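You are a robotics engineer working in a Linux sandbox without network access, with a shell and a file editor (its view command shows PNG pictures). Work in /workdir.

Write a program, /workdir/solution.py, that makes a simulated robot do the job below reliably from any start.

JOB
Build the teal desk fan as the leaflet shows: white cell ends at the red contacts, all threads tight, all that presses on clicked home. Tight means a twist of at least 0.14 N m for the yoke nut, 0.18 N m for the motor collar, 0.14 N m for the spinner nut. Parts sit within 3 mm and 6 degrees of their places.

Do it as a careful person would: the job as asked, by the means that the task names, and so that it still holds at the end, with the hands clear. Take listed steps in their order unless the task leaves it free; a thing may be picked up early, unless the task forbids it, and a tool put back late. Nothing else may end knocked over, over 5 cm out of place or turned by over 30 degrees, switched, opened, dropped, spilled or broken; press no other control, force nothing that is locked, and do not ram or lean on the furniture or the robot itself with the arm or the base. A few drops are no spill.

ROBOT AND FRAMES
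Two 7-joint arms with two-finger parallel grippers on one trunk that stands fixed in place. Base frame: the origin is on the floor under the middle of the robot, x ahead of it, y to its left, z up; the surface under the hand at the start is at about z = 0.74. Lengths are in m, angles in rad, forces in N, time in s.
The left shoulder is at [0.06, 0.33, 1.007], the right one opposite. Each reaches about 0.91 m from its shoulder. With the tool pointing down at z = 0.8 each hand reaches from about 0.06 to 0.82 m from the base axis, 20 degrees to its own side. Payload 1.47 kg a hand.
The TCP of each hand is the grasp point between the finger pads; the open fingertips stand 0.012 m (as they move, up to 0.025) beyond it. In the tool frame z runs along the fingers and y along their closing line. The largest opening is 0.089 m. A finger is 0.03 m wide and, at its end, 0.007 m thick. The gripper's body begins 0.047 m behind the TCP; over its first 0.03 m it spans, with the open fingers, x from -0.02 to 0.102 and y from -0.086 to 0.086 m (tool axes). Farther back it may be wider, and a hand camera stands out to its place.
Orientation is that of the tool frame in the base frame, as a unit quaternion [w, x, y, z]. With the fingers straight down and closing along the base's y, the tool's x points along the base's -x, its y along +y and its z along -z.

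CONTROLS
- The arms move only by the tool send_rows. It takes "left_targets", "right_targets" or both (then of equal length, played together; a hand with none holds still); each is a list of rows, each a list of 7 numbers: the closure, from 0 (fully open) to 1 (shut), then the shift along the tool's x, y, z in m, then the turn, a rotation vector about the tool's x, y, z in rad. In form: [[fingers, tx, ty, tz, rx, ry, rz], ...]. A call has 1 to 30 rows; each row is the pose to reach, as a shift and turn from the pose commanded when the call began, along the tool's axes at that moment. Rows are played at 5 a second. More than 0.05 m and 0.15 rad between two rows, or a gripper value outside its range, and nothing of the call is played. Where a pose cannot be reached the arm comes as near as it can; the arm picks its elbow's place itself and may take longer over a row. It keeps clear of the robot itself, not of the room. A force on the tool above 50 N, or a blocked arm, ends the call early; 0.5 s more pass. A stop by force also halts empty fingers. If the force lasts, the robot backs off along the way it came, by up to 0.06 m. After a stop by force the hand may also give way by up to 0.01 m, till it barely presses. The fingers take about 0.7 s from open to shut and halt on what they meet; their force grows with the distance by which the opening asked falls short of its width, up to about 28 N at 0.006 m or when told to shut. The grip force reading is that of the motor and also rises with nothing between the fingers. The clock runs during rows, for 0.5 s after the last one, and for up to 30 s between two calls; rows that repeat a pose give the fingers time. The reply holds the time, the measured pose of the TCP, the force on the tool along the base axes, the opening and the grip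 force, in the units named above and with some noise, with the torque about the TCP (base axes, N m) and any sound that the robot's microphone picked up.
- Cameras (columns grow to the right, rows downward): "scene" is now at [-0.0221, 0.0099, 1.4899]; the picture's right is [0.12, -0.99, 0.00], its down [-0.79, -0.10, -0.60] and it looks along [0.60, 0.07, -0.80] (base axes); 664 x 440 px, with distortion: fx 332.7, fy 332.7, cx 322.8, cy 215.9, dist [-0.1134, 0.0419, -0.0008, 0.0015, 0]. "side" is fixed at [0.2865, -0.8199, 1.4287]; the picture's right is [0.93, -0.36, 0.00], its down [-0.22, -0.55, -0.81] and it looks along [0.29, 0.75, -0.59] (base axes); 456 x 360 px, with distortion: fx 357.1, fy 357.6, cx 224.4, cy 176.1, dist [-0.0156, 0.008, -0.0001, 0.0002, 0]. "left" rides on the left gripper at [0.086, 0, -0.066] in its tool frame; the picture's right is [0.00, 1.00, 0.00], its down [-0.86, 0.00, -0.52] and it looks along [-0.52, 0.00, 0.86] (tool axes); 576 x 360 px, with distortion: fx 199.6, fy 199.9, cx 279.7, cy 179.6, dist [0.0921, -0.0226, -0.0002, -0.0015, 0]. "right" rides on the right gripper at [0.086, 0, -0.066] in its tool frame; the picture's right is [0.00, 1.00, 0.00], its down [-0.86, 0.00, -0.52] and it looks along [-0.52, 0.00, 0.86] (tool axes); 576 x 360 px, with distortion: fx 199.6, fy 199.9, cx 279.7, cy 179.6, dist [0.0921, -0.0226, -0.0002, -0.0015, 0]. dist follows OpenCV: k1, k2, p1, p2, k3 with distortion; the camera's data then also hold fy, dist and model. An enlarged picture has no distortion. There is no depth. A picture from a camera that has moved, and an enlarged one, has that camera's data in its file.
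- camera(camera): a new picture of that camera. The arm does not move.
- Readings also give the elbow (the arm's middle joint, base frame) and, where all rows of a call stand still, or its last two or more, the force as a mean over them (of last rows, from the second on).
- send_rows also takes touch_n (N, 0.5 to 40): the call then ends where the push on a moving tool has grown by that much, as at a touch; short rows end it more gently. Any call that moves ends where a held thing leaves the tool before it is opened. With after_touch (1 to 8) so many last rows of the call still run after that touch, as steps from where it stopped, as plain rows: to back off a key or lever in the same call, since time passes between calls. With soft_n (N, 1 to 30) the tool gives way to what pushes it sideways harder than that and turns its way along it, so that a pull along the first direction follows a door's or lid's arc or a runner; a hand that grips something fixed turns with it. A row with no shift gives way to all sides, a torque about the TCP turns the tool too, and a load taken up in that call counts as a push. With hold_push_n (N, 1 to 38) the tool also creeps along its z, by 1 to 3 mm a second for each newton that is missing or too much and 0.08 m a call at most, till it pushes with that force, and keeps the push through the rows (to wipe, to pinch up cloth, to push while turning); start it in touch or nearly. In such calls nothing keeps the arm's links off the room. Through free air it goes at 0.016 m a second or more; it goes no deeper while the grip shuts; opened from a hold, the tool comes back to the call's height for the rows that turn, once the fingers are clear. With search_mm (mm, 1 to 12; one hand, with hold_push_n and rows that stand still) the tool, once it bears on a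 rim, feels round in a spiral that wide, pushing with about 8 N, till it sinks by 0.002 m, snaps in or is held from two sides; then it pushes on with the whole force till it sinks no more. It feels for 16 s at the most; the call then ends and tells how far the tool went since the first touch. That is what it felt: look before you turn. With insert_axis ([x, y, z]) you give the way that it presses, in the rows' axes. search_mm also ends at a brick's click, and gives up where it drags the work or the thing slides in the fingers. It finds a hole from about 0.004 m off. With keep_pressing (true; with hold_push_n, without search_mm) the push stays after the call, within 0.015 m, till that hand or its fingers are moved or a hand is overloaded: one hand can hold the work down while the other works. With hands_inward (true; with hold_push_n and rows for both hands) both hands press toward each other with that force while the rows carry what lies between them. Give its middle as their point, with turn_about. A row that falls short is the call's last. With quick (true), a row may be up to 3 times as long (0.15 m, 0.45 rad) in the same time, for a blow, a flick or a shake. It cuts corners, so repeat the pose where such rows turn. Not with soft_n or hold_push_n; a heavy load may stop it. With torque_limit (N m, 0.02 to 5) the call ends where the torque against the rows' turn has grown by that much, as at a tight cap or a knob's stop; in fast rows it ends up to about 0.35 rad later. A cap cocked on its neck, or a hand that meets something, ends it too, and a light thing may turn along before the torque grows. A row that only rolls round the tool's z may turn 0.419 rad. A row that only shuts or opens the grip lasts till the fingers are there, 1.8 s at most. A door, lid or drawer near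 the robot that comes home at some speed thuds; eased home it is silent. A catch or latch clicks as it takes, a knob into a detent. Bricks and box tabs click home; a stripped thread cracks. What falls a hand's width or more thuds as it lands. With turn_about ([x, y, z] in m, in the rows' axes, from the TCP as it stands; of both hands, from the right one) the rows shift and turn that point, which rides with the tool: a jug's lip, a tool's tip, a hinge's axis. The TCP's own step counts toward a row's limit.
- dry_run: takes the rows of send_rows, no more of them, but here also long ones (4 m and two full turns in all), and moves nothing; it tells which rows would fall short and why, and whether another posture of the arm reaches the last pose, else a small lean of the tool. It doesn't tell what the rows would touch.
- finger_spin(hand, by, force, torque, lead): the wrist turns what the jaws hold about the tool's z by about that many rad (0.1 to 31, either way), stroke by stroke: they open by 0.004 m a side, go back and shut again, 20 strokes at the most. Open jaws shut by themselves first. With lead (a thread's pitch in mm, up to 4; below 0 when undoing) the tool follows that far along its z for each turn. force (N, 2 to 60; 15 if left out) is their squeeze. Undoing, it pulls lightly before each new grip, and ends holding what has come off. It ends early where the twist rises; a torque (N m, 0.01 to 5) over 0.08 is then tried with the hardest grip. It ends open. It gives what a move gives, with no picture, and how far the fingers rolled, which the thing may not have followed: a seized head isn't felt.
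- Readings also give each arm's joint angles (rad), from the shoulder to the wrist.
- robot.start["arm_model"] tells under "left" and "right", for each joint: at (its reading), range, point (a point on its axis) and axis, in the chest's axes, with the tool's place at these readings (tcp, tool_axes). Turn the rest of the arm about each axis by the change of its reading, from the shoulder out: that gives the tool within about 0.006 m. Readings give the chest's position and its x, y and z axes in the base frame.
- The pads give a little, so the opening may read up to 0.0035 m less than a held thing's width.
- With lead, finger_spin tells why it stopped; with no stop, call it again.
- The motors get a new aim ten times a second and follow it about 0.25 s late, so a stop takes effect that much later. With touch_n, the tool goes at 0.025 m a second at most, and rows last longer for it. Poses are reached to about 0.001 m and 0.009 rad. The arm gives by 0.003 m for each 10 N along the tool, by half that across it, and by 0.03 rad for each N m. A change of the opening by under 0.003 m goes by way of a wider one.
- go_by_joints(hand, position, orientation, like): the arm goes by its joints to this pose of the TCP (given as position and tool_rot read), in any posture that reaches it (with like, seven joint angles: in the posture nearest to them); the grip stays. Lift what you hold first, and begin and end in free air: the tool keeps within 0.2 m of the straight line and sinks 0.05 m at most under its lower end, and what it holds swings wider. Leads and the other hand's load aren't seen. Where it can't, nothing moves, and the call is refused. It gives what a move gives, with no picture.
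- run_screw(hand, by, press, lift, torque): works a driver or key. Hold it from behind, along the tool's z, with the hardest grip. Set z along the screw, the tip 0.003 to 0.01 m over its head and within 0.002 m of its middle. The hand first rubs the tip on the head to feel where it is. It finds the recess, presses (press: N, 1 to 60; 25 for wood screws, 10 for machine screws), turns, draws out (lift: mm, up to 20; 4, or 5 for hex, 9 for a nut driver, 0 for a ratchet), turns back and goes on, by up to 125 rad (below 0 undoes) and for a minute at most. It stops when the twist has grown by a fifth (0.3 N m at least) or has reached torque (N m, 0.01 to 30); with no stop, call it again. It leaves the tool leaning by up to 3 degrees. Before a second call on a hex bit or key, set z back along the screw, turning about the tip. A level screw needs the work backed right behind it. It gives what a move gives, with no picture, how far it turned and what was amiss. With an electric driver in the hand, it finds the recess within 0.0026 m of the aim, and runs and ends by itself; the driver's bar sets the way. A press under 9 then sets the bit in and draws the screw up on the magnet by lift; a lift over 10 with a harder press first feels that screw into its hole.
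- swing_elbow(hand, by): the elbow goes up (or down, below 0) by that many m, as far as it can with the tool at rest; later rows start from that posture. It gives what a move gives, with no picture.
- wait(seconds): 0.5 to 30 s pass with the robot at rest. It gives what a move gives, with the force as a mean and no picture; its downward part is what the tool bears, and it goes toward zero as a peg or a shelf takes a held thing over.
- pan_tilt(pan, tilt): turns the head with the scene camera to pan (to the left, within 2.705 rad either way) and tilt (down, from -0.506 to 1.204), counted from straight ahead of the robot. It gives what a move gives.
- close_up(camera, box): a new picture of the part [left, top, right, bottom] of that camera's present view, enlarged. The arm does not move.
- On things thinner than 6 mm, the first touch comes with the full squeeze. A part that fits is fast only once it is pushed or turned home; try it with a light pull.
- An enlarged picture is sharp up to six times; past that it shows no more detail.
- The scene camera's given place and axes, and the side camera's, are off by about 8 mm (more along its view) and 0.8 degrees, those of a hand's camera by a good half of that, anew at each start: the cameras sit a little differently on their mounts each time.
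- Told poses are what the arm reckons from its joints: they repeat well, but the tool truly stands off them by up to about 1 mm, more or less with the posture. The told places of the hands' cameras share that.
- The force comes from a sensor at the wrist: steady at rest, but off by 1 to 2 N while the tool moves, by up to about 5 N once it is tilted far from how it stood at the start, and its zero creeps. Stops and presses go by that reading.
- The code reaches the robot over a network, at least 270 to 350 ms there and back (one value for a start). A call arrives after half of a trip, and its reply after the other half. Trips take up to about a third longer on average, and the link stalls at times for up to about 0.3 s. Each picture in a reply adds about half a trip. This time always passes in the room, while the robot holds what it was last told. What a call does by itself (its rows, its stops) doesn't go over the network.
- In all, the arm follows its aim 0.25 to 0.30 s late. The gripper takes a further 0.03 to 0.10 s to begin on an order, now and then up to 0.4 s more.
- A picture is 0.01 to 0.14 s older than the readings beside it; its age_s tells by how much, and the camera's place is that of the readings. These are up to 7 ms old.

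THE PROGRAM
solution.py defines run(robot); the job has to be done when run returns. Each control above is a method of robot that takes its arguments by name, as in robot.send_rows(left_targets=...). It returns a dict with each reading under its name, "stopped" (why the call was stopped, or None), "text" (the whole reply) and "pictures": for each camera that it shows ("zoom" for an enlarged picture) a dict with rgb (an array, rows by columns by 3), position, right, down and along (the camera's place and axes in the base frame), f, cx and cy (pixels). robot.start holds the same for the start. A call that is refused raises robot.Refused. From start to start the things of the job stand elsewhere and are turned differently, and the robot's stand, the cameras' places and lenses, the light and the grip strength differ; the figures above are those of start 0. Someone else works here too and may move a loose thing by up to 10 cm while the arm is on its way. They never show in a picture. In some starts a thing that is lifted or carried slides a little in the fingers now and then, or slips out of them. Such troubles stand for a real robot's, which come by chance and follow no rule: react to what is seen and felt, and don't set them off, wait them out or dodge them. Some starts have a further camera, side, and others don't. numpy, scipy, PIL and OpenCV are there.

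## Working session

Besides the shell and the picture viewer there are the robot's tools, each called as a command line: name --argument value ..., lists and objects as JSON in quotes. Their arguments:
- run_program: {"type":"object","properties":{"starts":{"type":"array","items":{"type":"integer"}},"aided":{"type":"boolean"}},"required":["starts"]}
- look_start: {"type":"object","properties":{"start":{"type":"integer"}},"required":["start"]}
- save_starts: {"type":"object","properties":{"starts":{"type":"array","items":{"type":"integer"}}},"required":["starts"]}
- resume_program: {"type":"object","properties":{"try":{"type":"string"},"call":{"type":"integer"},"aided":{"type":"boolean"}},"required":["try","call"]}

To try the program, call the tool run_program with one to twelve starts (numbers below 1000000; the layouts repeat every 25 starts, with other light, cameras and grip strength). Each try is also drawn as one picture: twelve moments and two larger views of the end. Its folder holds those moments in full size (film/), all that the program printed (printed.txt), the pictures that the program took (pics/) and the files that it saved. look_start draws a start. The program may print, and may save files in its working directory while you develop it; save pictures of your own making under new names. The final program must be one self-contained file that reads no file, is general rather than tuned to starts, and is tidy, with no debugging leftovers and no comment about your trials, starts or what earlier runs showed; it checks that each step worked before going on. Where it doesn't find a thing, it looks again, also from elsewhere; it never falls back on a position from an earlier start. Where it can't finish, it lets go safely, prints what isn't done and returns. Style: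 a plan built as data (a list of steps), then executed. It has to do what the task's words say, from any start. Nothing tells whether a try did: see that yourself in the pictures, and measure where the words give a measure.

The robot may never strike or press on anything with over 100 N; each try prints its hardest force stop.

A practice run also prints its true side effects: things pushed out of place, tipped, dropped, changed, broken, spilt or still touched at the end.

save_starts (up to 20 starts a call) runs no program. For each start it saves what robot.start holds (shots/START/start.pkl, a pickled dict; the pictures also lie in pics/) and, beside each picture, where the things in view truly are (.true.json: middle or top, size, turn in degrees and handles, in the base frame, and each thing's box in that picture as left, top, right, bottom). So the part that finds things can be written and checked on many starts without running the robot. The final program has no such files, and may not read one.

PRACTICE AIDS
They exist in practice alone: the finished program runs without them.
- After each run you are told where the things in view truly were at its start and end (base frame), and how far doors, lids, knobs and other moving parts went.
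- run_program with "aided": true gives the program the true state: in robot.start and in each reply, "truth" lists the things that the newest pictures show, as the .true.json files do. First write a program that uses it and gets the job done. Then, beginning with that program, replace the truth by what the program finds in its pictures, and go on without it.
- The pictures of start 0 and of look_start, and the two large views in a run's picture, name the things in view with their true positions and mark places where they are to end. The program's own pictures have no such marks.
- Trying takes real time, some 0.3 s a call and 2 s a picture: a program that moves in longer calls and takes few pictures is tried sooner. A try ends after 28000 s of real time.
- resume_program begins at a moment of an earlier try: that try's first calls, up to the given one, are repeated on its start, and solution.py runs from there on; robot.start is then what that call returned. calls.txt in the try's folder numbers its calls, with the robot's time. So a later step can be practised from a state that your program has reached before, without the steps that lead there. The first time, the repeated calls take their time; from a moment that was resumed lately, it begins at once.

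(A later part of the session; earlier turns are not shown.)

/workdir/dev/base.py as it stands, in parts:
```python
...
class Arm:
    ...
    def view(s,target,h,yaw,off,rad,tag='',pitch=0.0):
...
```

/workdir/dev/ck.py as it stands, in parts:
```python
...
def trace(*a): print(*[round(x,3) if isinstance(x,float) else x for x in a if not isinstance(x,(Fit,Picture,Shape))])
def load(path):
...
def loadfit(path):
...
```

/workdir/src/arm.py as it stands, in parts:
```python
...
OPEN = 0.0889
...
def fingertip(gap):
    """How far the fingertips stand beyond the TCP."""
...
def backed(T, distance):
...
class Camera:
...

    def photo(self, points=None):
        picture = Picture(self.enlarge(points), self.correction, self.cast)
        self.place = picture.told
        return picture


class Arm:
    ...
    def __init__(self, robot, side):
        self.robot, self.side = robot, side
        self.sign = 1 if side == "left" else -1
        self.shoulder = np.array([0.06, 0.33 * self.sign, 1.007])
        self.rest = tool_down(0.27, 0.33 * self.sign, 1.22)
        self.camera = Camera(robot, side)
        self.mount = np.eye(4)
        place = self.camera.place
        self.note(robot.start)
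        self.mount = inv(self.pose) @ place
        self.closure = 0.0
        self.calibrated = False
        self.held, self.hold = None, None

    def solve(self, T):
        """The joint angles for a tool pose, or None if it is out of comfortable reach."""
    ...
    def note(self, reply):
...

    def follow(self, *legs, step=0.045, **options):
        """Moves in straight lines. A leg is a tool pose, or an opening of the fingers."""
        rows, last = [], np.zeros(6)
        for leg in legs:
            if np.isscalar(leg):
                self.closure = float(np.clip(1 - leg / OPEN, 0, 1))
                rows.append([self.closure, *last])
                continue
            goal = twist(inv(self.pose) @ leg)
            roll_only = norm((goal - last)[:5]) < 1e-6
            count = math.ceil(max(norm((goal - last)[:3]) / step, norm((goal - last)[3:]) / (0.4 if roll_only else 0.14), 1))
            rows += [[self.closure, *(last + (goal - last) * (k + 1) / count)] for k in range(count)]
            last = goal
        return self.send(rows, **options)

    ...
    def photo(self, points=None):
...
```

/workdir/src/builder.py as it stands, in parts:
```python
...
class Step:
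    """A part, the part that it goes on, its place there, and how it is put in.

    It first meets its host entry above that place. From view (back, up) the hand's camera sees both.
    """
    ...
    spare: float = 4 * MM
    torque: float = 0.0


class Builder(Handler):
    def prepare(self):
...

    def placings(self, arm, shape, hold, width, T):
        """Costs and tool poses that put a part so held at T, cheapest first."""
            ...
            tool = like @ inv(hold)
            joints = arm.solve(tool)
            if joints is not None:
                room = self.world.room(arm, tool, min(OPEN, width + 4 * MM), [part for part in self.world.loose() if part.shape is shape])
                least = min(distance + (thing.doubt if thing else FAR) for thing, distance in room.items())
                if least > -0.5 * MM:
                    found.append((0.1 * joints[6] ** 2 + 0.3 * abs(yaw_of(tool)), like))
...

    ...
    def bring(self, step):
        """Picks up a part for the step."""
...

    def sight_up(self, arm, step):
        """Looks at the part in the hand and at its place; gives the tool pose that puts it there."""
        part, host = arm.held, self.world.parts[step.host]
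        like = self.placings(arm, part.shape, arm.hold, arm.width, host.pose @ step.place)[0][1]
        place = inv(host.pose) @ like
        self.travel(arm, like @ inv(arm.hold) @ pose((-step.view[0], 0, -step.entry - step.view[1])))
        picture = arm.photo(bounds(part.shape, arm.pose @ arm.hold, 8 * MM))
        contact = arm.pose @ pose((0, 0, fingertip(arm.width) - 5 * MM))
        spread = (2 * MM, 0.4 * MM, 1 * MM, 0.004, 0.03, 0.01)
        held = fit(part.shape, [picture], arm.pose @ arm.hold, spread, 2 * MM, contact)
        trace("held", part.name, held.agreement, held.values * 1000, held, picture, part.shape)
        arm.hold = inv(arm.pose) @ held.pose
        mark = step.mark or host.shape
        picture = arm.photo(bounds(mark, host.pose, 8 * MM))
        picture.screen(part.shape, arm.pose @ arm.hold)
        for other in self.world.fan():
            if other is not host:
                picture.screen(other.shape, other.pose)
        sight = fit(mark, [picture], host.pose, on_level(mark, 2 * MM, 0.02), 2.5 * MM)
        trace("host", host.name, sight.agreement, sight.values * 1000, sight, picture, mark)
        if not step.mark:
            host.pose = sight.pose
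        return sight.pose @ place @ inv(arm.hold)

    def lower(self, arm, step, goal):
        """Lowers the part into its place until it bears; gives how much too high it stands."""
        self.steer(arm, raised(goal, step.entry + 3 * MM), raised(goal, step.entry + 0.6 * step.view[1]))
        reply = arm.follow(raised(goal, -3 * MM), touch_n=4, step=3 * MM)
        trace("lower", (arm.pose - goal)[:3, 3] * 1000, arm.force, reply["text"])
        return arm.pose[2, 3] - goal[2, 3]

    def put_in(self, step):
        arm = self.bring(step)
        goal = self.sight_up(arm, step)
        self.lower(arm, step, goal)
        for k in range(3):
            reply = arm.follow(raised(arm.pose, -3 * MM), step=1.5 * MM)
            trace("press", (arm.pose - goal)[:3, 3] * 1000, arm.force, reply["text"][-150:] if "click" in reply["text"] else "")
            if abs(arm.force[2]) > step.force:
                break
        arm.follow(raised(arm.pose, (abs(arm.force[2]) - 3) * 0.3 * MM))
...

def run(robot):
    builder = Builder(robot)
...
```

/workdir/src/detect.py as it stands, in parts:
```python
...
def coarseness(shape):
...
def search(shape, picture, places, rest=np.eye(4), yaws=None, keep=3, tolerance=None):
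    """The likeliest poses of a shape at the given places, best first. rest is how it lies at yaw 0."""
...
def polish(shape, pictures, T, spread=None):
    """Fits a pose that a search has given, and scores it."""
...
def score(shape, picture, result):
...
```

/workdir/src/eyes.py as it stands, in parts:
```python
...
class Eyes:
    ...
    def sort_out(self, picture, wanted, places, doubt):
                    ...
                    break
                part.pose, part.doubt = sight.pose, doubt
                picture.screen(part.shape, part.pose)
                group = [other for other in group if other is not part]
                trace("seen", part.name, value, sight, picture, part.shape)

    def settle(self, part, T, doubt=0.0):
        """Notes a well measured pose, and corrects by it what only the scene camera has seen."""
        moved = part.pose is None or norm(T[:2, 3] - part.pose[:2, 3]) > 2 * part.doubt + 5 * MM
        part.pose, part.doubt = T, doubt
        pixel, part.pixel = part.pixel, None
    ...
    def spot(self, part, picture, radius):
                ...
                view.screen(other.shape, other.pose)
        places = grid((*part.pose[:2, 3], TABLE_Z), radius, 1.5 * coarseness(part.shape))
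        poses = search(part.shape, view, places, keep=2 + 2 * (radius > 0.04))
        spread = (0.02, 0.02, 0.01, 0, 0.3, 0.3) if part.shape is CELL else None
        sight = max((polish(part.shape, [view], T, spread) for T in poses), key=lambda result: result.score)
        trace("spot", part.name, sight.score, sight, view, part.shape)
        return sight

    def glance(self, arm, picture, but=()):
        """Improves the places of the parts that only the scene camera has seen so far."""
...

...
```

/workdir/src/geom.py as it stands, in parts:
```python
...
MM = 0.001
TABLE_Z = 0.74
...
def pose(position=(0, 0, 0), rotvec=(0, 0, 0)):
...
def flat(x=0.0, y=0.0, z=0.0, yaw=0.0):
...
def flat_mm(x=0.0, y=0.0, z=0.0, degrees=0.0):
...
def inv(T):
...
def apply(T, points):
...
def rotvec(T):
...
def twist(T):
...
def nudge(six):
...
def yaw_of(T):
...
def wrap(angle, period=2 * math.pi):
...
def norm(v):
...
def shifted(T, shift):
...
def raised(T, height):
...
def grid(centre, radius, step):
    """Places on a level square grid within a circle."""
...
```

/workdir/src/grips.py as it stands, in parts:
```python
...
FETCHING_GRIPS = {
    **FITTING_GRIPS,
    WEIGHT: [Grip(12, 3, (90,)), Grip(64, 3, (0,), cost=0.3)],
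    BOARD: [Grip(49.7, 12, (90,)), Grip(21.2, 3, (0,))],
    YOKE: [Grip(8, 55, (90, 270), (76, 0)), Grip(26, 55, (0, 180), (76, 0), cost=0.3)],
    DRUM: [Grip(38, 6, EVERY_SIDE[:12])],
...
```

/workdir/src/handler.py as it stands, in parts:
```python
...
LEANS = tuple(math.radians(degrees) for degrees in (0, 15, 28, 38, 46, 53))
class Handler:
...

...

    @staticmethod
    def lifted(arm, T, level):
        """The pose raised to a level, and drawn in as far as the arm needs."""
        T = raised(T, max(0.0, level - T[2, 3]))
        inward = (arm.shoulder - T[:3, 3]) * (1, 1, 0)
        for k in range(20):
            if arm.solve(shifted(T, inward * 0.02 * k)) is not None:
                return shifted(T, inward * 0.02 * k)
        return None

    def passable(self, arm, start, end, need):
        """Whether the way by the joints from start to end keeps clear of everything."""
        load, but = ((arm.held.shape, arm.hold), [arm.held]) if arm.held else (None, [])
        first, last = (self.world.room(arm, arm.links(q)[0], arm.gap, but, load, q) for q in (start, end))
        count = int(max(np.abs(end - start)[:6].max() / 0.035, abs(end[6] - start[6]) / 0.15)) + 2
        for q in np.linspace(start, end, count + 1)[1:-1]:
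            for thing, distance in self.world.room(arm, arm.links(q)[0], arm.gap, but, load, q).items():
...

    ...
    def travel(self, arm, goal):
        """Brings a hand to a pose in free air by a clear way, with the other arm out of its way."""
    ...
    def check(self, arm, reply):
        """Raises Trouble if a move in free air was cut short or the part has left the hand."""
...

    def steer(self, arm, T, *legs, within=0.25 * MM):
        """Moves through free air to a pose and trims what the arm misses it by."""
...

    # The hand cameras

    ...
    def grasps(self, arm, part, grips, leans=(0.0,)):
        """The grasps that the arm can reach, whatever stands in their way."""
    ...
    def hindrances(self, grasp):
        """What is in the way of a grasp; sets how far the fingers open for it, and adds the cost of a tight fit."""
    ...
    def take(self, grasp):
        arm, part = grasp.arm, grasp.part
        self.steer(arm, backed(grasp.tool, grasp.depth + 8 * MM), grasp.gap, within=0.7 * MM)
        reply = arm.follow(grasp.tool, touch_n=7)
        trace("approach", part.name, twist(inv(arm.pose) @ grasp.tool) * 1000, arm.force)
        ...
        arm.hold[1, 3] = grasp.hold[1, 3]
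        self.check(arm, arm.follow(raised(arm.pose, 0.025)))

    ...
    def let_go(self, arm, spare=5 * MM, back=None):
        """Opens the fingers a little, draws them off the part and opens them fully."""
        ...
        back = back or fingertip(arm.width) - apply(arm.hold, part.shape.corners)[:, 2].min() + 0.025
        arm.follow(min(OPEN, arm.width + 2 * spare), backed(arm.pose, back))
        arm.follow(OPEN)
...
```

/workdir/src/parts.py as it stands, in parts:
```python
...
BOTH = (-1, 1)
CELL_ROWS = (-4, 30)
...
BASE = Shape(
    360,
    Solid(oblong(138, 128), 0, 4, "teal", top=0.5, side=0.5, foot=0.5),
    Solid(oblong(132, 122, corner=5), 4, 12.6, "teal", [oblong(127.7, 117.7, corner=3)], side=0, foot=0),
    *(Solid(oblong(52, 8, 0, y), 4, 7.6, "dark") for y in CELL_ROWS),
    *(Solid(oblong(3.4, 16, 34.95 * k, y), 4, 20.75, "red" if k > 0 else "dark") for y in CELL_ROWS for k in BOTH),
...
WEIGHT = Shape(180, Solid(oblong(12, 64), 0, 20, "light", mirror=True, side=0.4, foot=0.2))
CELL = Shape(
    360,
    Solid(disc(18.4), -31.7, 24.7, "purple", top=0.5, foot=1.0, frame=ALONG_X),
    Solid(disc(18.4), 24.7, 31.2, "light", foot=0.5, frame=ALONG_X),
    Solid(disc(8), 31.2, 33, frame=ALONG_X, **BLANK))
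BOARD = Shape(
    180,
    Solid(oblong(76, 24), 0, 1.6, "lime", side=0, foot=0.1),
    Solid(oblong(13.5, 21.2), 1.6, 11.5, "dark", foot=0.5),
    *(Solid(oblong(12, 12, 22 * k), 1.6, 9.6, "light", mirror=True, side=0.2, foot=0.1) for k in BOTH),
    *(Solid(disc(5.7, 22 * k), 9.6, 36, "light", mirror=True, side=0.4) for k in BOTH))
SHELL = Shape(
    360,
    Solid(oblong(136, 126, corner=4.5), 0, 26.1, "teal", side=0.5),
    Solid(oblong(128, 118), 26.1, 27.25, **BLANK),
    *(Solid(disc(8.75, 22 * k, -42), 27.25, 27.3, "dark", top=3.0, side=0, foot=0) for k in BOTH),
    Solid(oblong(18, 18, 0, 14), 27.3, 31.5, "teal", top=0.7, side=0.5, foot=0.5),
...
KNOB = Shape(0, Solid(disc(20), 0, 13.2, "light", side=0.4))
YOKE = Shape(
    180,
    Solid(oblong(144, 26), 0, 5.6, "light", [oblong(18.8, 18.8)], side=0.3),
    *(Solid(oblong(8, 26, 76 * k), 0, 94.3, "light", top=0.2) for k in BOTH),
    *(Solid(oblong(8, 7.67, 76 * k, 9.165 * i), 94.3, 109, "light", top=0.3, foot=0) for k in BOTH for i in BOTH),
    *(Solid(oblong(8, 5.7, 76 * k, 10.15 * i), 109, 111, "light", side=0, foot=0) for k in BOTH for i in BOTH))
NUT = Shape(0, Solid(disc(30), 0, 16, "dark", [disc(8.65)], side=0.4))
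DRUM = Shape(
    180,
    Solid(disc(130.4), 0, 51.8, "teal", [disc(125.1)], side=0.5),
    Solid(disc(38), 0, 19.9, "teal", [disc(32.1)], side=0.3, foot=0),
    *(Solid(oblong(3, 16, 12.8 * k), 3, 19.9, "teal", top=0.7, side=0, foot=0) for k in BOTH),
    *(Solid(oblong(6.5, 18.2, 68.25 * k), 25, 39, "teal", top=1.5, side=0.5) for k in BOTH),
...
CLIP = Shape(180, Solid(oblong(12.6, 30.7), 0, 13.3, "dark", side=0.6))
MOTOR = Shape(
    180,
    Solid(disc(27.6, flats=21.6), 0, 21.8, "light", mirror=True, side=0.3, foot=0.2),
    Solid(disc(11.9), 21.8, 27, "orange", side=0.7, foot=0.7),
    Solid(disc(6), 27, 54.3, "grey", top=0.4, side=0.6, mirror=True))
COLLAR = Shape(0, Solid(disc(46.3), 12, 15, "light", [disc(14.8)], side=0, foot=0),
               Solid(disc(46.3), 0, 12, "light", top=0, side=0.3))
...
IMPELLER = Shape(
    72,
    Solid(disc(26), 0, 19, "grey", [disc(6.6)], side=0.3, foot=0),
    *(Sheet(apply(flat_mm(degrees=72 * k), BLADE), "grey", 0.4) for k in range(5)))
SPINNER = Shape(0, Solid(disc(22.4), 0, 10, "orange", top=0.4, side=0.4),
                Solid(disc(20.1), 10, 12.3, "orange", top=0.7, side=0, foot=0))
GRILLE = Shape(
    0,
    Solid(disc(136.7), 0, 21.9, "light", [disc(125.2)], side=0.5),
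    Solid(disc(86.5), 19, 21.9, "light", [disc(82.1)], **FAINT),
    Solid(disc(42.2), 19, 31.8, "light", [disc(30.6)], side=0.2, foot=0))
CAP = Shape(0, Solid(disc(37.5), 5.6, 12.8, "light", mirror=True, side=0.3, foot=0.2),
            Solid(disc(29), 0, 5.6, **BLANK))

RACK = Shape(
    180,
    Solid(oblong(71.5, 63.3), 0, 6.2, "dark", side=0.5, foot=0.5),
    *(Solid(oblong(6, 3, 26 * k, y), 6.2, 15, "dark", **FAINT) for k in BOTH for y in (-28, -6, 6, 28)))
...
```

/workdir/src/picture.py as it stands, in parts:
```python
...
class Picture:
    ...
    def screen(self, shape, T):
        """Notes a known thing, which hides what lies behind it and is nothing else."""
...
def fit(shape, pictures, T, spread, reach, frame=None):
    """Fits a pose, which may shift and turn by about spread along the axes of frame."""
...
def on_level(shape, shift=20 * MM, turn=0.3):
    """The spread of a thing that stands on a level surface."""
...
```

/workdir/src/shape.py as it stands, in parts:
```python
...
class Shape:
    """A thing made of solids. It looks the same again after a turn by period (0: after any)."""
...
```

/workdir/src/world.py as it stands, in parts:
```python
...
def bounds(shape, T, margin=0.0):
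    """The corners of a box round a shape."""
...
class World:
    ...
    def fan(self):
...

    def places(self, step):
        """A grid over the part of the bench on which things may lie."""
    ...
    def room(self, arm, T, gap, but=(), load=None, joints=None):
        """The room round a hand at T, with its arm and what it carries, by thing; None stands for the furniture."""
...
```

View /workdir/v/a.png

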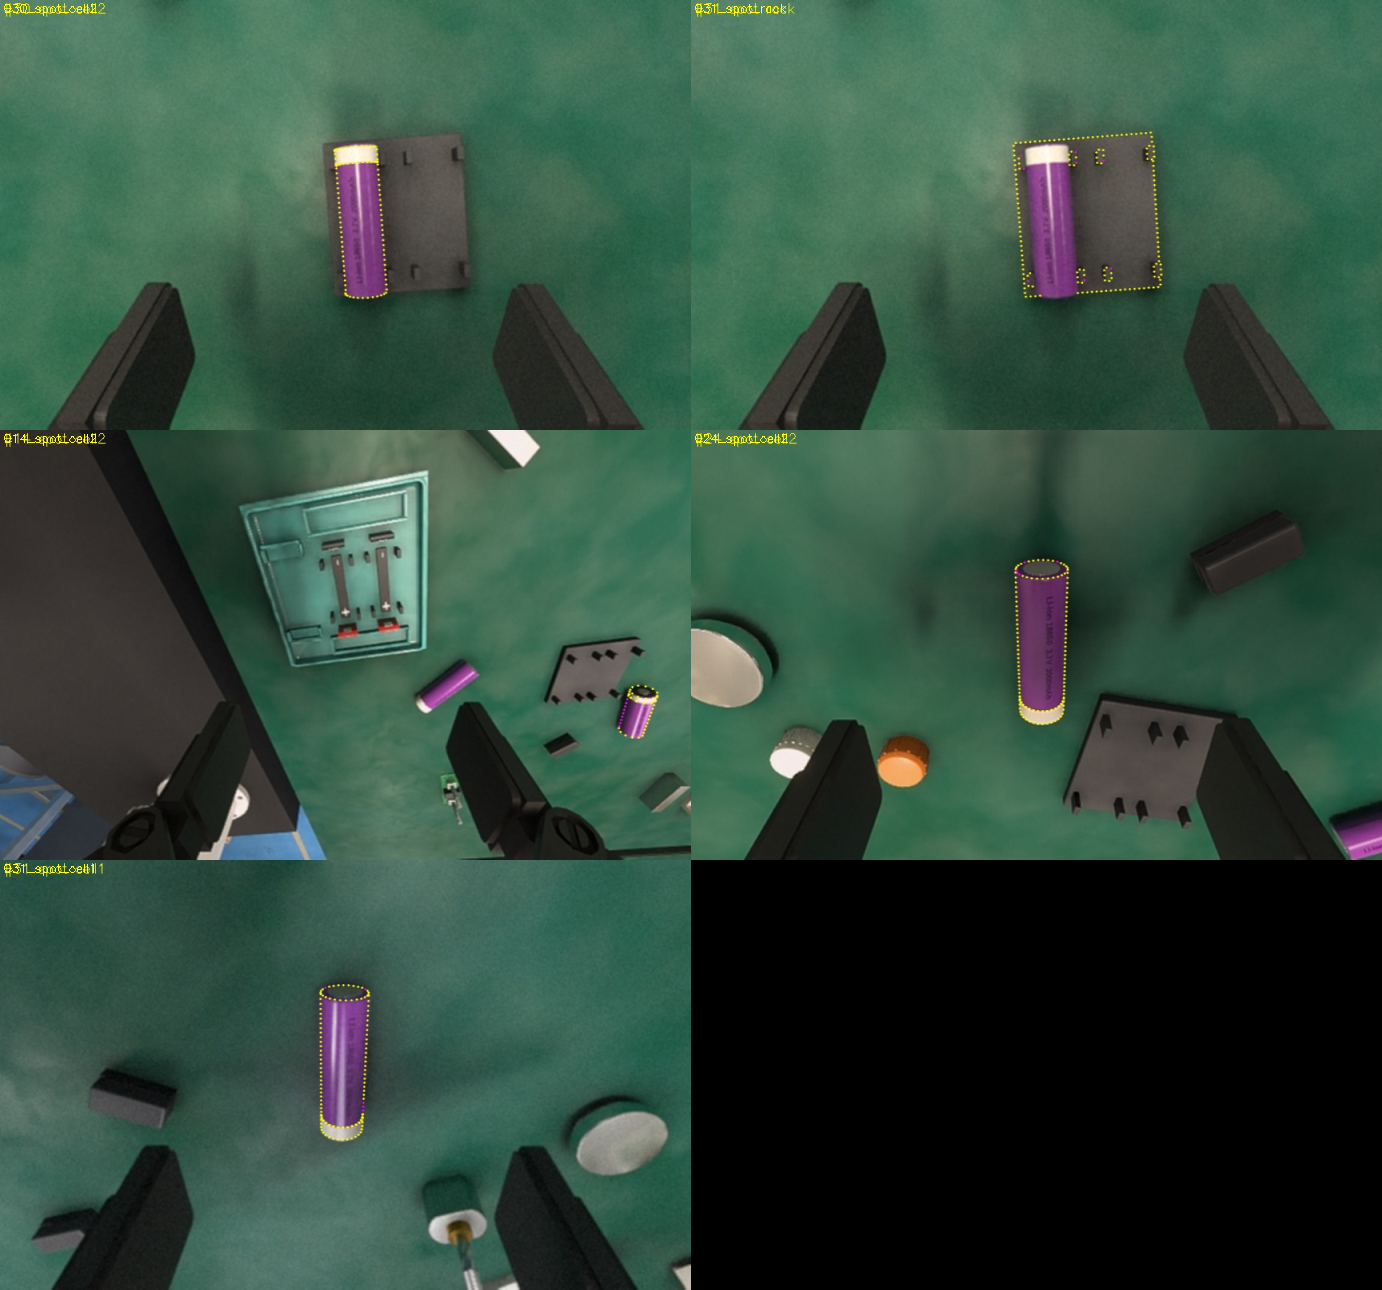

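```bash
cd /workdir/src; python - <<'E'
import re
def sub(f,a,b):
    s=open(f).read(); assert s.count(a)==1,(f,a,s.count(a)); open(f,'w').write(s.replace(a,b))
s=open('arm.py').read()
i=s.index('    def follow(self'); j=s.index('    def photo(self, points=None):\n        picture = self.camera')
s=s[:i]+'''    def follow(self, *legs, step=0.045, roll=0.4, **options):
        """Moves in straight lines. A leg is a tool pose, or an opening of the fingers."""
        rows, last = [], np.zeros(6)
        for leg in legs:
            if np.isscalar(leg):
                self.closure = float(np.clip(1 - leg / OPEN, 0, 1))
                rows.append([self.closure, *last])
                continue
            goal = twist(inv(self.aim) @ leg)
            turn = roll if norm((goal - last)[:5]) < 1e-6 else min(roll, 0.14)
            count = math.ceil(max(norm((goal - last)[:3]) / step, norm((goal - last)[3:]) / turn, 1) - 1e-6)
            rows += [[self.closure, *(last + (goal - last) * (k + 1) / count)] for k in range(count)]
            last = goal
        rows = np.array(rows, float)
        reply = self.note(self.robot.send_rows(**{self.side + "_targets": rows.tolist()}, **options))
        reached = twist(inv(self.aim) @ self.pose)
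        if reply["stopped"]:
            way = np.linspace(np.vstack([np.zeros(6), rows[:-1, 1:]]), rows[:, 1:], 50).reshape(-1, 6)
            last = way[np.argmin(np.linalg.norm((way - reached) * (1, 1, 1, 0.05, 0.05, 0.05), axis=1))]
        if "search_mm" in options:
            last[:2] = reached[:2]
        if "hold_push_n" in options:
            last[2] = reached[2]
        self.aim = self.aim @ nudge(last)
        return reply

    def swing(self, T):
        """Goes to a tool pose by the joints."""
        x, y, z, w = Rotation.from_matrix(T[:3, :3]).as_quat()
        reply = self.note(self.robot.go_by_joints(
            hand=self.side, position=T[:3, 3].tolist(), orientation=[float(v) for v in (w, x, y, z)],
            like=self.solve(T).tolist()))
        self.aim = self.pose if reply["stopped"] else T
        return reply

'''+s[j:]
s=s.replace("        self.closure = 0.0\n","        self.aim, self.closure = self.pose, 0.0\n")
open('arm.py','w').write(s)

s=open('handler.py').read()
i=s.index('    def steer('); j=s.index('    # The hand cameras')
s=s[:i]+s[j:]
open('handler.py','w').write(s)
sub('handler.py','''        self.steer(arm, backed(grasp.tool, grasp.depth + 8 * MM), grasp.gap, within=0.7 * MM)
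''','''        self.check(arm, arm.follow(grasp.gap, backed(grasp.tool, grasp.depth + 8 * MM)))
''')
sub('handler.py','arm.follow(raised(arm.pose, 0.025))','arm.follow(raised(arm.aim, 0.025))')
sub('handler.py','backed(arm.pose, back))','backed(arm.aim, back))')
sub('eyes.py','''        places = grid((*part.pose[:2, 3], TABLE_Z), radius, 1.5 * coarseness(part.shape))
        poses = search(part.shape, view, places, keep=2 + 2 * (radius > 0.04))
        spread = (0.02, 0.02, 0.01, 0, 0.3, 0.3) if part.shape is CELL else None
        sight = max((polish(part.shape, [view], T, spread) for T in poses), key=lambda result: result.score)
''','''        places = grid((*part.pose[:2, 3], TABLE_Z), radius, 1.5 * coarseness(part.shape))
        poses = search(part.shape, view, places, keep=2 + 2 * (radius > 0.04))
        sight = max((polish(part.shape, [view], T) for T in poses), key=lambda result: result.score)
        if part.shape is CELL and self.world.on_rack(sight.pose):
            sight = self.cell_on_rack(view, sight.pose)
''')
sub('eyes.py','''    def glance(''','''    @staticmethod
    def cell_on_rack(picture, T):
        """Fits a cell that lies on the rack, level or with one end lower."""
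        middle = apply(T, CELL.middle)
        ray = picture.camera[:3, 3] - middle
        T = shifted(T, ray * RACK_FLOOR / ray[2])
        results = []
        for pitch in (0, -0.22, 0.22):
            frame = T @ pose(CELL.middle)
            start = frame @ pose(rotvec=(0, pitch, 0)) @ pose(-CELL.middle)
            results.append(fit(CELL, [picture], start, (0.01, 0.01, 0.02 * MM, 0, 0.05, 0.2), 3 * MM, frame))
        sight = max(results, key=lambda result: result.agreement)
        sight.score = score(CELL, picture, sight)
        return sight

    def glance(''')
sub('eyes.py','''                part.pose, part.doubt = sight.pose, doubt
                picture.screen(part.shape, part.pose)
                group = [other for other in group if other is not part]
                trace("seen", part.name, value, sight, picture, part.shape)
''','''                part.pose, part.doubt = sight.pose, doubt
                picture.screen(part.shape, part.pose)
                group = [other for other in group if other is not part]
                trace("seen", part.name, value, sight, picture, part.shape)
        for part in wanted:
            if part.shape is CELL and part.pose is not None and self.world.on_rack(part.pose):
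                ray = picture.camera[:3, 3] - part.middle
                part.pose = shifted(part.pose, ray * RACK_FLOOR / ray[2])
''')
sub('world.py','''    def places(self, step):''','''    def on_rack(self, T):
        """Whether a cell at T overlaps the rack."""
        rack = self.parts["rack"].pose
        axis = apply(T, [(x * MM, 0, 0) for x in (-22, 0, 22)])
        return rack is not None and np.all(np.abs(apply(inv(rack), axis)[:, :2]) < RACK.corners.max(0)[:2], 1).any()

    def places(self, step):''')
sub('parts.py','RACK = Shape(','RACK_FLOOR = 6.2 * MM\nRACK = Shape(')

s=open('builder.py').read()
i=s.index('    def sight_up('); j=s.index('def run(robot)')
s=s[:i]+'''    def sight_up(self, arm, step):
        """Looks at the part in the hand and at its place; gives the tool pose that puts it there."""
        part, host = arm.held, self.world.parts[step.host]
        like = self.placings(arm, part.shape, arm.hold, arm.width, host.pose @ step.place, step.turns)[0][1]
        place = inv(host.pose) @ like
        self.travel(arm, like @ inv(arm.hold) @ pose((-step.view[0], 0, -step.entry - step.view[1])))
        picture = arm.photo(bounds(part.shape, arm.pose @ arm.hold, 8 * MM))
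        contact = arm.pose @ pose((0, 0, fingertip(arm.width) - 5 * MM))
        spread = (2 * MM, 0.3 * MM, 0.3 * MM, 0.001, 0.003, 0.004 * bool(part.shape.period))
        held = fit(part.shape, [picture], arm.pose @ arm.hold, spread, 2 * MM, contact)
        trace("held", part.name, held.agreement, held.values * 1000, held, picture, part.shape)
        arm.hold = inv(arm.pose) @ held.pose
        mark = step.mark or host.shape
        picture = arm.photo(bounds(mark, host.pose, 8 * MM))
        picture.screen(part.shape, arm.pose @ arm.hold)
        for other in self.world.fan():
            if other is not host:
                picture.screen(other.shape, other.pose)
        sight = fit(mark, [picture], host.pose, on_level(mark, 2 * MM, 0.02), 2.5 * MM)
        trace("host", host.name, sight.agreement, sight.values * 1000, sight, picture, mark)
        change = sight.pose @ inv(host.pose)
        for other in self.world.fan():
            other.pose = change @ other.pose
        return host.pose @ place @ inv(arm.hold)

    def lower(self, arm, step, goal):
        """Lowers the part into its place until it bears."""
        self.check(arm, arm.follow(raised(goal, step.entry + 0.6 * step.view[1]), raised(goal, step.entry + 3 * MM)))
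        reply = arm.follow(raised(goal, -4 * MM), touch_n=4, step=3 * MM)
        trace("lower", (arm.pose - goal)[:3, 3] * 1000, arm.force, heard(reply))

    def finish(self, arm, step):
        part = arm.held
        self.let_go(arm, step.spare)
        part.fitted, part.doubt = True, 0.0
        picture = arm.photo(bounds(part.shape, part.pose, 15 * MM))
        for other in self.world.fan():
            if other is not part:
                picture.screen(other.shape, other.pose)
        sight = fit(part.shape, [picture], part.pose, on_level(part.shape, 2 * MM, 0.02), 2 * MM)
        trace("after", part.name, sight.agreement, twist(inv(self.world.parts[step.host].pose) @ sight.pose) * 1000, sight, picture, part.shape)
        part.pose = sight.pose

    def put_in(self, step):
        arm = self.bring(step)
        goal = self.sight_up(arm, step)
        self.lower(arm, step, goal)
        for force in (6, 12, 20, 28, 36):
            if force <= step.force:
                reply = arm.follow(arm.aim, arm.aim, arm.aim, hold_push_n=force)
                trace("press", force, (arm.pose - goal)[:3, 3] * 1000, arm.force, arm.gap * 1000, heard(reply), reply["stopped"])
                if heard(reply):
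                    break
        self.finish(arm, step)

    def screw_on(self, step):
        arm = self.bring(step)
        goal = self.sight_up(arm, step) @ flat(yaw=-step.stroke / 2)
        self.lower(arm, step, goal)
        for k in range(16):
            start = arm.aim
            reply = arm.follow(start @ flat(yaw=step.stroke), roll=0.14, hold_push_n=6, torque_limit=0.1)
            turned = rotvec(inv(start) @ arm.pose)[2]
            trace("stroke", turned, (arm.pose - goal)[:3, 3] * 1000, arm.force, arm.torque, heard(reply), reply["stopped"])
            if reply["stopped"]:
                break
            arm.follow(arm.width + 8 * MM, arm.aim @ flat(yaw=-step.stroke), 0.0)
        for k in range(6):
            if abs(arm.torque[2]) > step.torque + 0.03:
                break
            start = arm.aim
            reply = arm.follow(start @ flat(yaw=0.08), roll=0.04, hold_push_n=10)
            trace("tighten", (arm.pose - goal)[:3, 3] * 1000, arm.force, arm.torque, heard(reply), reply["stopped"])
        self.finish(arm, step)


def heard(reply):
    return " ".join(line for line in reply["text"].splitlines() if line.startswith("heard"))


SHAFT_TOP = Shape(0, *MOTOR.solids[1:])

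PLAN = [
    Step("base", BASE, "set_up"),
    *(Step("weight", WEIGHT, "put_in", "base", flat_mm(51.8 * k, 14, 4), 8 * MM, force=6, spare=1.7 * MM) for k in BOTH),
    *(Step("cell", CELL, "put_in", "base", flat_mm(0, y, 7.6), 14 * MM, force=20, spare=1.7 * MM) for y in CELL_ROWS),
    Step("dial board", BOARD, "put_in", "base", flat_mm(0, -42, 7), 6 * MM, force=20),
    Step("shell", SHELL, "put_in", "base", flat_mm(0, 0, 4), 40 * MM, (0.09, 0.03), force=36),
    *(Step("knob", KNOB, "put_in", "shell", flat_mm(22 * k, -42, 28), 13 * MM, force=28) for k in BOTH),
    Step("yoke", YOKE, "put_in", "shell", flat_mm(0, 14, 27.3), 24 * MM, force=12),
    Step("yoke nut", NUT, "screw_on", "shell", flat_mm(0, 14, 32.9), 18 * MM, torque=0.14, stroke=1.7, turns=(90, 270)),
    Step("drum", DRUM, "put_in", "yoke", flat_mm(0, 0, 65.1), 47 * MM, (0.05, 0.02), force=20),
    *(Step("clip", CLIP, "put_in", "yoke", flat_mm(76 * k, 0, 104), 9 * MM, force=28) for k in BOTH),
    Step("motor", MOTOR, "put_in", "drum", flat_mm(0, 0, 3), 18 * MM, (0.0, 0.04), force=12),
    Step("collar", COLLAR, "screw_on", "motor", flat_mm(0, 0, 9.8), 46 * MM, (0.02, 0.02), torque=0.18, stroke=2.8),
    Step("impeller", IMPELLER, "put_in", "motor", flat_mm(0, 0, 27), 29 * MM, (0.06, 0.03), force=20),
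    Step("spinner nut", SPINNER, "screw_on", "motor", flat_mm(0, 0, 46), 10 * MM, torque=0.14, stroke=2.8),
    Step("grille", GRILLE, "put_in", "drum", flat_mm(0, 0, 45.6), 18 * MM, (0.07, 0.03), force=36),
    Step("cap", CAP, "put_in", "grille", flat_mm(0, 0, 26.2), 7 * MM, force=28),
]


'''+s[j:]
s=s.replace('''    torque: float = 0.0
''','''    torque: float = 0.0
    stroke: float = 0.0
    turns: tuple = None
''')
s=s.replace('''    def placings(self, arm, shape, hold, width, T):''','''    def placings(self, arm, shape, hold, width, T, turns=None):''')
s=s.replace('''            joints = arm.solve(tool)
            if joints is not None:
''','''            joints = arm.solve(tool)
            if turns and min(abs(wrap(yaw_of(inv(T) @ tool) - math.radians(turn))) for turn in turns) > 0.14:
                continue
            if joints is not None:
''')
open('builder.py','w').write(s)
E
cd ../dev; python build.py; grep -n "steer" ../src/*.py
```

```text
(no output)
```

run_program --starts '[3,0,1,4]' --aided true

```text
start 3: the program ran to its end; ended at 104 s after 48 calls; force stops 0; side effects: none; picture: runs/009_start3/film.png
truly, at the start (base frame, m): desk fan base middle [0.597, -0.029, 0.75], turned -88.0 degrees; steel weight middle [0.668, -0.178, 0.75], turned -53.0 degrees; steel weight middle [0.399, -0.113, 0.75], turned -110.0 degrees; fan yoke middle [0.796, -0.363, 0.795], turned -91.0 degrees; fan drum middle [0.711, 0.195, 0.766], turned 77.0 degrees; fan motor middle [0.692, -0.331, 0.767], turned 160.0 degrees; desk fan impeller middle [0.429, 0.361, 0.749], turned -150.0 degrees; fan cell middle [0.477, -0.263, 0.749], turned -30.0 degrees; fan cell middle [0.591, -0.322, 0.749], turned -40.0 degrees; dial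 board middle [0.737, -0.506, 0.758], turned 66.0 degrees; base shell middle [0.478, 0.134, 0.765], turned -4.0 degrees; control knob middle [0.487, -0.073, 0.747], turned 128.0 degrees; control knob middle [0.702, -0.054, 0.747], turned -23.0 degrees; yoke nut middle [0.777, 0.043, 0.748], turned -147.0 degrees; pivot clip middle [0.548, -0.403, 0.747], turned 119.0 degrees; pivot clip middle [0.581, -0.506, 0.747], turned 158.0 degrees
truly, at the end (base frame, m): desk fan base middle [0.3, 0.01, 0.75], turned -90.0 degrees; steel weight middle [0.668, -0.178, 0.75], turned -53.0 degrees; steel weight middle [0.389, -0.078, 0.75], turned -99.0 degrees; fan yoke middle [0.796, -0.363, 0.795], turned -91.0 degrees; fan drum middle [0.711, 0.195, 0.766], turned 77.0 degrees; fan motor middle [0.692, -0.331, 0.767], turned 160.0 degrees; desk fan impeller middle [0.429, 0.361, 0.749], turned -150.0 degrees; fan cell middle [0.477, -0.263, 0.749], turned -30.0 degrees; fan cell middle [0.591, -0.322, 0.749], turned -40.0 degrees; dial board middle [0.737, -0.506, 0.758], turned 66.0 degrees; base shell middle [0.478, 0.134, 0.765], turned -4.0 degrees; control knob middle [0.487, -0.073, 0.747], turned 128.0 degrees; control knob middle [0.702, -0.054, 0.747], turned -23.0 degrees; yoke nut middle [0.777, 0.043, 0.748], turned -147.0 degrees; pivot clip middle [0.548, -0.403, 0.747], turned 119.0 degrees; pivot clip middle [0.581, -0.506, 0.747], turned 158.0 degrees
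weight: the weight2 has slipped out of the fingers
calls 48 real 143 cpu 27

start 0: the program ran to its end; ended at 168 s after 91 calls; force stops 0; side effects: none; picture: runs/009_start0/film.png
truly, at the start (base frame, m): desk fan base middle [0.594, -0.018, 0.75], turned -94.0 degrees; steel weight middle [0.637, -0.136, 0.75], turned -124.0 degrees; steel weight middle [0.579, -0.302, 0.75], turned 80.0 degrees; fan yoke middle [0.866, -0.342, 0.795], turned -89.0 degrees; fan drum middle [0.697, 0.224, 0.766], turned 176.0 degrees; fan motor middle [0.71, -0.287, 0.767], turned -166.0 degrees; desk fan impeller middle [0.517, 0.428, 0.749], turned 20.0 degrees; fan cell middle [0.632, -0.239, 0.755], turned -171.0 degrees; fan cell middle [0.406, -0.198, 0.749], turned -156.0 degrees; dial board middle [0.432, -0.3, 0.758], turned -84.0 degrees; base shell middle [0.483, 0.202, 0.765], turned 8.0 degrees; control knob middle [0.517, -0.174, 0.747], turned 124.0 degrees; control knob middle [0.762, -0.014, 0.747], turned -97.0 degrees; yoke nut middle [0.706, -0.148, 0.748], turned 92.0 degrees; pivot clip middle [0.749, -0.223, 0.747], turned 104.0 degrees; pivot clip middle [0.745, -0.356, 0.747], turned 61.0 degrees
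truly, at the end (base frame, m): desk fan base middle [0.321, 0.05, 0.75], turned -90.0 degrees; steel weight middle [0.336, -0.001, 0.754], turned -91.0 degrees; steel weight middle [0.336, 0.102, 0.754], turned 90.0 degrees; fan yoke middle [0.866, -0.342, 0.795], turned -89.0 degrees; fan drum middle [0.697, 0.224, 0.766], turned 176.0 degrees; fan motor middle [0.71, -0.287, 0.767], turned -166.0 degrees; desk fan impeller middle [0.517, 0.428, 0.749], turned 20.0 degrees; fan cell middle [0.632, -0.239, 0.755], turned -171.0 degrees; fan cell middle [0.318, 0.05, 0.757], turned -90.0 degrees; dial board middle [0.432, -0.3, 0.758], turned -84.0 degrees; base shell middle [0.483, 0.202, 0.765], turned 8.0 degrees; control knob middle [0.517, -0.174, 0.747], turned 124.0 degrees; control knob middle [0.762, -0.014, 0.747], turned -97.0 degrees; yoke nut middle [0.706, -0.148, 0.748], turned 92.0 degrees; pivot clip middle [0.749, -0.223, 0.747], turned 104.0 degrees; pivot clip middle [0.745, -0.356, 0.747], turned 61.0 degrees
cell: the cell2 cannot be reached
calls 91 real 220 cpu 30

start 1: the program ran to its end; ended at 62 s after 25 calls; force stops 0; side effects: none; picture: runs/009_start1/film.png
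truly, at the start (base frame, m): desk fan base middle [0.571, -0.009, 0.75], turned -94.0 degrees; steel weight middle [0.702, -0.409, 0.75], turned 174.0 degrees; steel weight middle [0.406, 0.037, 0.75], turned -132.0 degrees; fan yoke middle [0.773, -0.391, 0.795], turned -87.0 degrees; fan drum middle [0.738, 0.213, 0.766], turned 92.0 degrees; fan motor middle [0.566, 0.157, 0.767], turned 15.0 degrees; desk fan impeller middle [0.545, 0.393, 0.749], turned 138.0 degrees; fan cell middle [0.599, -0.235, 0.749], turned 102.0 degrees; fan cell middle [0.393, -0.166, 0.749], turned -138.0 degrees; dial board middle [0.414, -0.371, 0.758], turned 95.0 degrees; base shell middle [0.438, 0.185, 0.765], turned 109.0 degrees; control knob middle [0.696, -0.153, 0.747], turned -68.0 degrees; control knob middle [0.45, -0.285, 0.747], turned 176.0 degrees; yoke nut middle [0.694, -0.023, 0.748], turned -101.0 degrees; pivot clip middle [0.795, -0.28, 0.747], turned -3.0 degrees; pivot clip middle [0.537, -0.284, 0.747], turned -48.0 degrees
truly, at the end (base frame, m): desk fan base middle [0.591, 0.032, 0.75], turned -94.0 degrees; steel weight middle [0.702, -0.409, 0.75], turned 174.0 degrees; steel weight middle [0.406, 0.037, 0.75], turned -132.0 degrees; fan yoke middle [0.773, -0.391, 0.795], turned -87.0 degrees; fan drum middle [0.738, 0.213, 0.766], turned 92.0 degrees; fan motor middle [0.566, 0.157, 0.767], turned 15.0 degrees; desk fan impeller middle [0.545, 0.393, 0.749], turned 138.0 degrees; fan cell middle [0.599, -0.235, 0.749], turned 102.0 degrees; fan cell middle [0.393, -0.166, 0.749], turned -138.0 degrees; dial board middle [0.414, -0.371, 0.758], turned 95.0 degrees; base shell middle [0.438, 0.185, 0.765], turned 109.0 degrees; control knob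 middle [0.696, -0.153, 0.747], turned -68.0 degrees; control knob middle [0.45, -0.285, 0.747], turned 176.0 degrees; yoke nut middle [0.694, -0.023, 0.748], turned -101.0 degrees; pivot clip middle [0.795, -0.28, 0.747], turned -3.0 degrees; pivot clip middle [0.537, -0.284, 0.747], turned -48.0 degrees
base: the fingers did not get the base
calls 25 real 103 cpu 23

start 4: the program ran to its end; ended at 64 s after 25 calls; force stops 0; side effects: none; picture: runs/009_start4/film.png
truly, at the start (base frame, m): desk fan base middle [0.595, -0.009, 0.75], turned -92.0 degrees; steel weight middle [0.609, -0.129, 0.75], turned 27.0 degrees; steel weight middle [0.587, -0.251, 0.75], turned -102.0 degrees; fan yoke middle [0.754, -0.367, 0.795], turned -96.0 degrees; fan drum middle [0.687, 0.174, 0.766], turned -77.0 degrees; fan motor middle [0.704, -0.048, 0.767], turned 76.0 degrees; desk fan impeller middle [0.423, 0.392, 0.749], turned 50.0 degrees; fan cell middle [0.55, -0.181, 0.755], turned -90.0 degrees; fan cell middle [0.405, -0.114, 0.749], turned 90.0 degrees; dial board middle [0.63, -0.452, 0.758], turned 165.0 degrees; base shell middle [0.378, 0.138, 0.765], turned 88.0 degrees; control knob middle [0.766, -0.2, 0.747], turned 136.0 degrees; control knob middle [0.634, -0.302, 0.747], turned 172.0 degrees; yoke nut middle [0.335, -0.163, 0.748], turned 136.0 degrees; pivot clip middle [0.496, -0.329, 0.747], turned -119.0 degrees; pivot clip middle [0.358, -0.305, 0.747], turned 2.0 degrees
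truly, at the end (base frame, m): desk fan base middle [0.55, 0.035, 0.75], turned -92.0 degrees; steel weight middle [0.609, -0.129, 0.75], turned 27.0 degrees; steel weight middle [0.587, -0.251, 0.75], turned -102.0 degrees; fan yoke middle [0.754, -0.367, 0.795], turned -96.0 degrees; fan drum middle [0.687, 0.174, 0.766], turned -77.0 degrees; fan motor middle [0.704, -0.048, 0.767], turned 76.0 degrees; desk fan impeller middle [0.423, 0.392, 0.749], turned 50.0 degrees; fan cell middle [0.55, -0.181, 0.755], turned -90.0 degrees; fan cell middle [0.405, -0.114, 0.749], turned 90.0 degrees; dial board middle [0.63, -0.452, 0.758], turned 165.0 degrees; base shell middle [0.378, 0.138, 0.765], turned 88.0 degrees; control knob middle [0.766, -0.2, 0.747], turned 136.0 degrees; control knob middle [0.634, -0.302, 0.747], turned 172.0 degrees; yoke nut middle [0.335, -0.163, 0.748], turned 136.0 degrees; pivot clip middle [0.496, -0.329, 0.747], turned -119.0 degrees; pivot clip middle [0.358, -0.305, 0.747], turned 2.0 degrees
base: the fingers did not get the base
calls 25 real 106 cpu 25
```

```bash
cd /workdir/runs; for s in 1 4 3 0; do echo "-- $s"; grep -v "seen\|steer" 009_start$s/log.txt | cut -c1-170| tail -$([ $s = 0 ] && echo 32 || echo 7); done; cd 009_start1; grep -A0 "^\[2[0-5]\]" replies.txt | cut -c1-220; cd ../009_start3;  grep "^\[4[3-9]\]\|right_finger\|heard\|stopped" replies.txt | tail -16| cut -c1-200
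```

```text
-- 1
[19 46s] spot collar 0.93 #5
[19 46s] spot nut 0.92 #6
[19 46s] spot weight2 0.98 #7
[19 46s] site [ 0.31 -0.05  0.74] 0.12 
[21 54s] spot base 0.88 #8
[23 58s] approach base [ 0.11 -0.33 -0.1   0.06  2.   -0.81] [-0.1 -0.2  0.3] 
[24 60s] shut base 47.30 73.30 [ 0.8 -0.4  3.5] None 
-- 4
[19 47s] spot motor 0.74 #6
[19 47s] spot nut 0.86 #7
[19 47s] site [ 0.28 -0.04  0.74] 0.11 
[21 55s] spot base 0.86 #8
[21 55s] spot weight1 0.99 #9
[23 59s] approach base [-0.28 -0.17  0.   -1.97  2.03 -5.15] [ 0.2 -0.1  0. ] 
[24 61s] shut base 46.80 73.30 [0.8 0.3 2.4] None 
-- 3
[40 86s] calibrate left 0.80 [ 2.48 -0.04  7.75 -2.64 -6.1  -4.97] 
[41 86s] spot weight2 0.60 #17
[41 86s] CHECKPOINT 1 call 41 real 131 
[41 86s] === STEP 1 weight 
[43 95s] spot weight2 0.98 #18
[45 98s] approach weight2 [-0.01  0.22 -0.11 -1.63 -1.15 -0.66] [-0.2  0.3  0.2] 
[46 100s] shut weight2 63.80 64.00 [-0.4  0.6  0.1] None 
-- 0
[46 102s] shut weight2 63.90 64.00 [0.2 0.  0. ] None 
[50 108s] held weight2 0.80 [-0.36  0.13  0.53 -0.22  0.9   5.42] #17
[51 108s] host base 0.67 [-0.29 -0.8   0.    0.    0.   -1.86] #18
[53 112s] lower [ 0.33 -0.03  3.97] [ 0.2 -0.3 -0.8]  
[54 114s] press 6 [ 0.53  0.07 -0.83] [-1.  -2.   4.3] 63.90  None 
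[57 117s] after weight2 0.83 [  -51.71    14.92     3.18    -1.44     4.78 -3135.15] #19
[57 117s] CHECKPOINT 2 call 57 real 160 
[57 117s] === STEP 2 weight 
[59 120s] spot weight1 0.97 #20
[59 120s] spot nut 0.94 #21
[61 124s] approach weight1 [-0.37  0.11  0.69  1.77  0.94 -3.26] [0.  0.1 0. ] 
[62 126s] shut weight1 63.90 64.00 [ 0.4 -0.1  0.1] None 
[65 131s] held weight1 0.83 [ 0.04 -0.02 -0.03 -0.13 -1.74  1.95] #22
[66 131s] host base 0.74 [ 0.02  1.25  0.    0.    0.   -0.2 ] #23
[68 135s] lower [0.48 0.23 4.73] [ 0.4 -0.2 -0.9]  
[69 136s] press 6 [ 0.48  0.53 -0.27] [-0.9 -1.9  4.6] 63.90  None 
[72 140s] after weight1 0.86 [  51.76   15.01    3.73   -1.05    1.31 3134.44] #24
[72 140s] CHECKPOINT 3 call 72 real 184 
[72 140s] === STEP 3 cell 
[74 143s] spot cell1 0.89 #25
[76 147s] approach cell1 [-0.46  0.97 -0.26  3.91  0.84 -2.07] [ 0.4 -0.2  0.3] 
[77 148s] shut cell1 18.30 18.40 [ 0.1 -0.3  0.2] None 
[81 153s] held cell1 0.81 [ 0.49  0.09 -0.07  0.   -3.47  2.7 ] #26
[82 153s] host base 0.69 [ 0.34 -0.55  0.    0.    0.    1.92] #27
[84 158s] lower [-0.   -0.44  5.57] [ 0.  -0.3 -3. ]  
[85 159s] press 6 [0.2  0.56 2.77] [-1.3 -2.8  3.8] 18.30  None 
[86 160s] press 12 [0.3  0.86 0.47] [-2.7 -3.   8.8] 18.30 heard: snap None 
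[89 164s] after cell1 0.77 [-0.31 -3.34  8.08  4.14 -1.74 -0.73] #28
[89 164s] CHECKPOINT 4 call 89 real 215 
[89 164s] === STEP 4 cell 
[91 167s] spot cell2 0.69 #29
[91 167s] spot rack 0.76 #30
[20] go_by_joints {'hand': 'right', 'position': [0.567405503892256, -0.008593115037644842, 0.8652103601154943], 'orientation': [0.0, 0.999486004167642, -0.03205818886026011, 0.0], 'like': [0.5646398133897848, 0.535455692
--
[21] close_up {'camera': 'right', 'box': [81, 14, 491, 262]} []
--
[22] send_rows {} [(3, [0.0, 0.0, 0.0004, 0.079, 0.0, 0.0, -0.0009])]
--
[23] send_rows {'touch_n': 7} [(1, [0.0, 0.0, 0.0, 0.0162, 0.0, 0.0, 0.0])]
--
[24] send_rows {} [(1, [1.0, 0.0, 0.0, 0.0, 0.0, 0.0, 0.0])]
--
[25] send_rows {} [(5, [0.0, 0.0, 0.0, -0.0952, 0.0, 0.0, 0.0])]
right_finger_gap: 0.0889
right_finger_gap: 0.0889
right_finger_gap: 0.0889
right_finger_gap: 0.0889
[43] close_up {'camera': 'left', 'box': [96, 108, 451, 290]} []
[44] send_rows {} [(2, [0.1001, -0.0013, 0.0011, 0.027, 0.0, 0.0, 0.0221])]
right_finger_gap: 0.0889
[45] send_rows {'touch_n': 7} [(1, [0.1001, 0.0, 0.0, 0.0175, 0.0, 0.0, 0.0])]
right_finger_gap: 0.0889
[46] send_rows {} [(1, [1.0, 0.0, 0.0, 0.0, 0.0, 0.0, 0.0])]
right_finger_gap: 0.0889
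[47] send_rows {} [(1, [1.0, 0.0, 0.0, -0.025, 0.0, 0.0, 0.0])]
right_finger_gap: 0.0889
[48] go_by_joints {'hand': 'left', 'position': [0.31384623822684077, 0.06280410510840614, 0.8125991630482102], 'orientation': [0.00115559420859921, -0.7069400283490939, 0.7072720821014757, -0.00081412
right_finger_gap: 0.0889
stopped (left hand): the held thing left the tool; the commanded pose is now the measured one
```

```bash
cd /workdir/dev; cat > t.py <<'E'
from ck import *
b=load('009_start0/ck_4.pkl')
p,d=loadfit('009_start0/fits/029.pkl'); _,r=loadfit('009_start0/fits/030.pkl')
part=b.world.parts['cell2']; part.pose=d['pose']; part.doubt=0; rack=b.world.parts['rack']; rack.pose=r['pose']; rack.doubt=.0015
print(twist(inv(rack.pose)@part.pose)*1000, part.middle)
T=b.world.parts['base'].pose@PLAN[4].place
for g in b.grasps(b.arms[1],part,FETCHING_GRIPS[CELL],LEANS):
    print(g.arm.side,[getattr(x,'name',x) for x in b.hindrances(g)],{getattr(k,'name',k):round(float(v)*1000,1) for k,v in b.world.room(g.arm,g.tool,g.gap).items()})
E
python t.py; cd ../runs/009_start0;  python ../../dev/mont.py /workdir/v/a.png 2 0.9 fits/029*.jpg fits/030*.jpg
```

```text
[  -8.92    8.42    6.21  130.23 -116.09 1682.24] [ 0.63 -0.24  0.76]
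right ['rack'] {'leaflet': 89.8, 'cell2': 4.0, 'rack': -4.2, 'motor': 30.0, None: 9.4}
right ['rack'] {'leaflet': 118.0, 'cell2': 4.0, 'rack': -4.1, 'motor': 40.9, None: 13.4}
right ['rack'] {'leaflet': 145.0, 'cell2': 4.0, 'rack': -4.1, 'motor': 41.1, None: 12.6}
right ['rack'] {'leaflet': 164.0, 'cell2': 4.0, 'rack': -4.1, 'motor': 43.2, None: 12.2}
right ['rack'] {'cell2': 4.0, 'rack': -4.1, 'motor': 45.4, None: 12.1}
```

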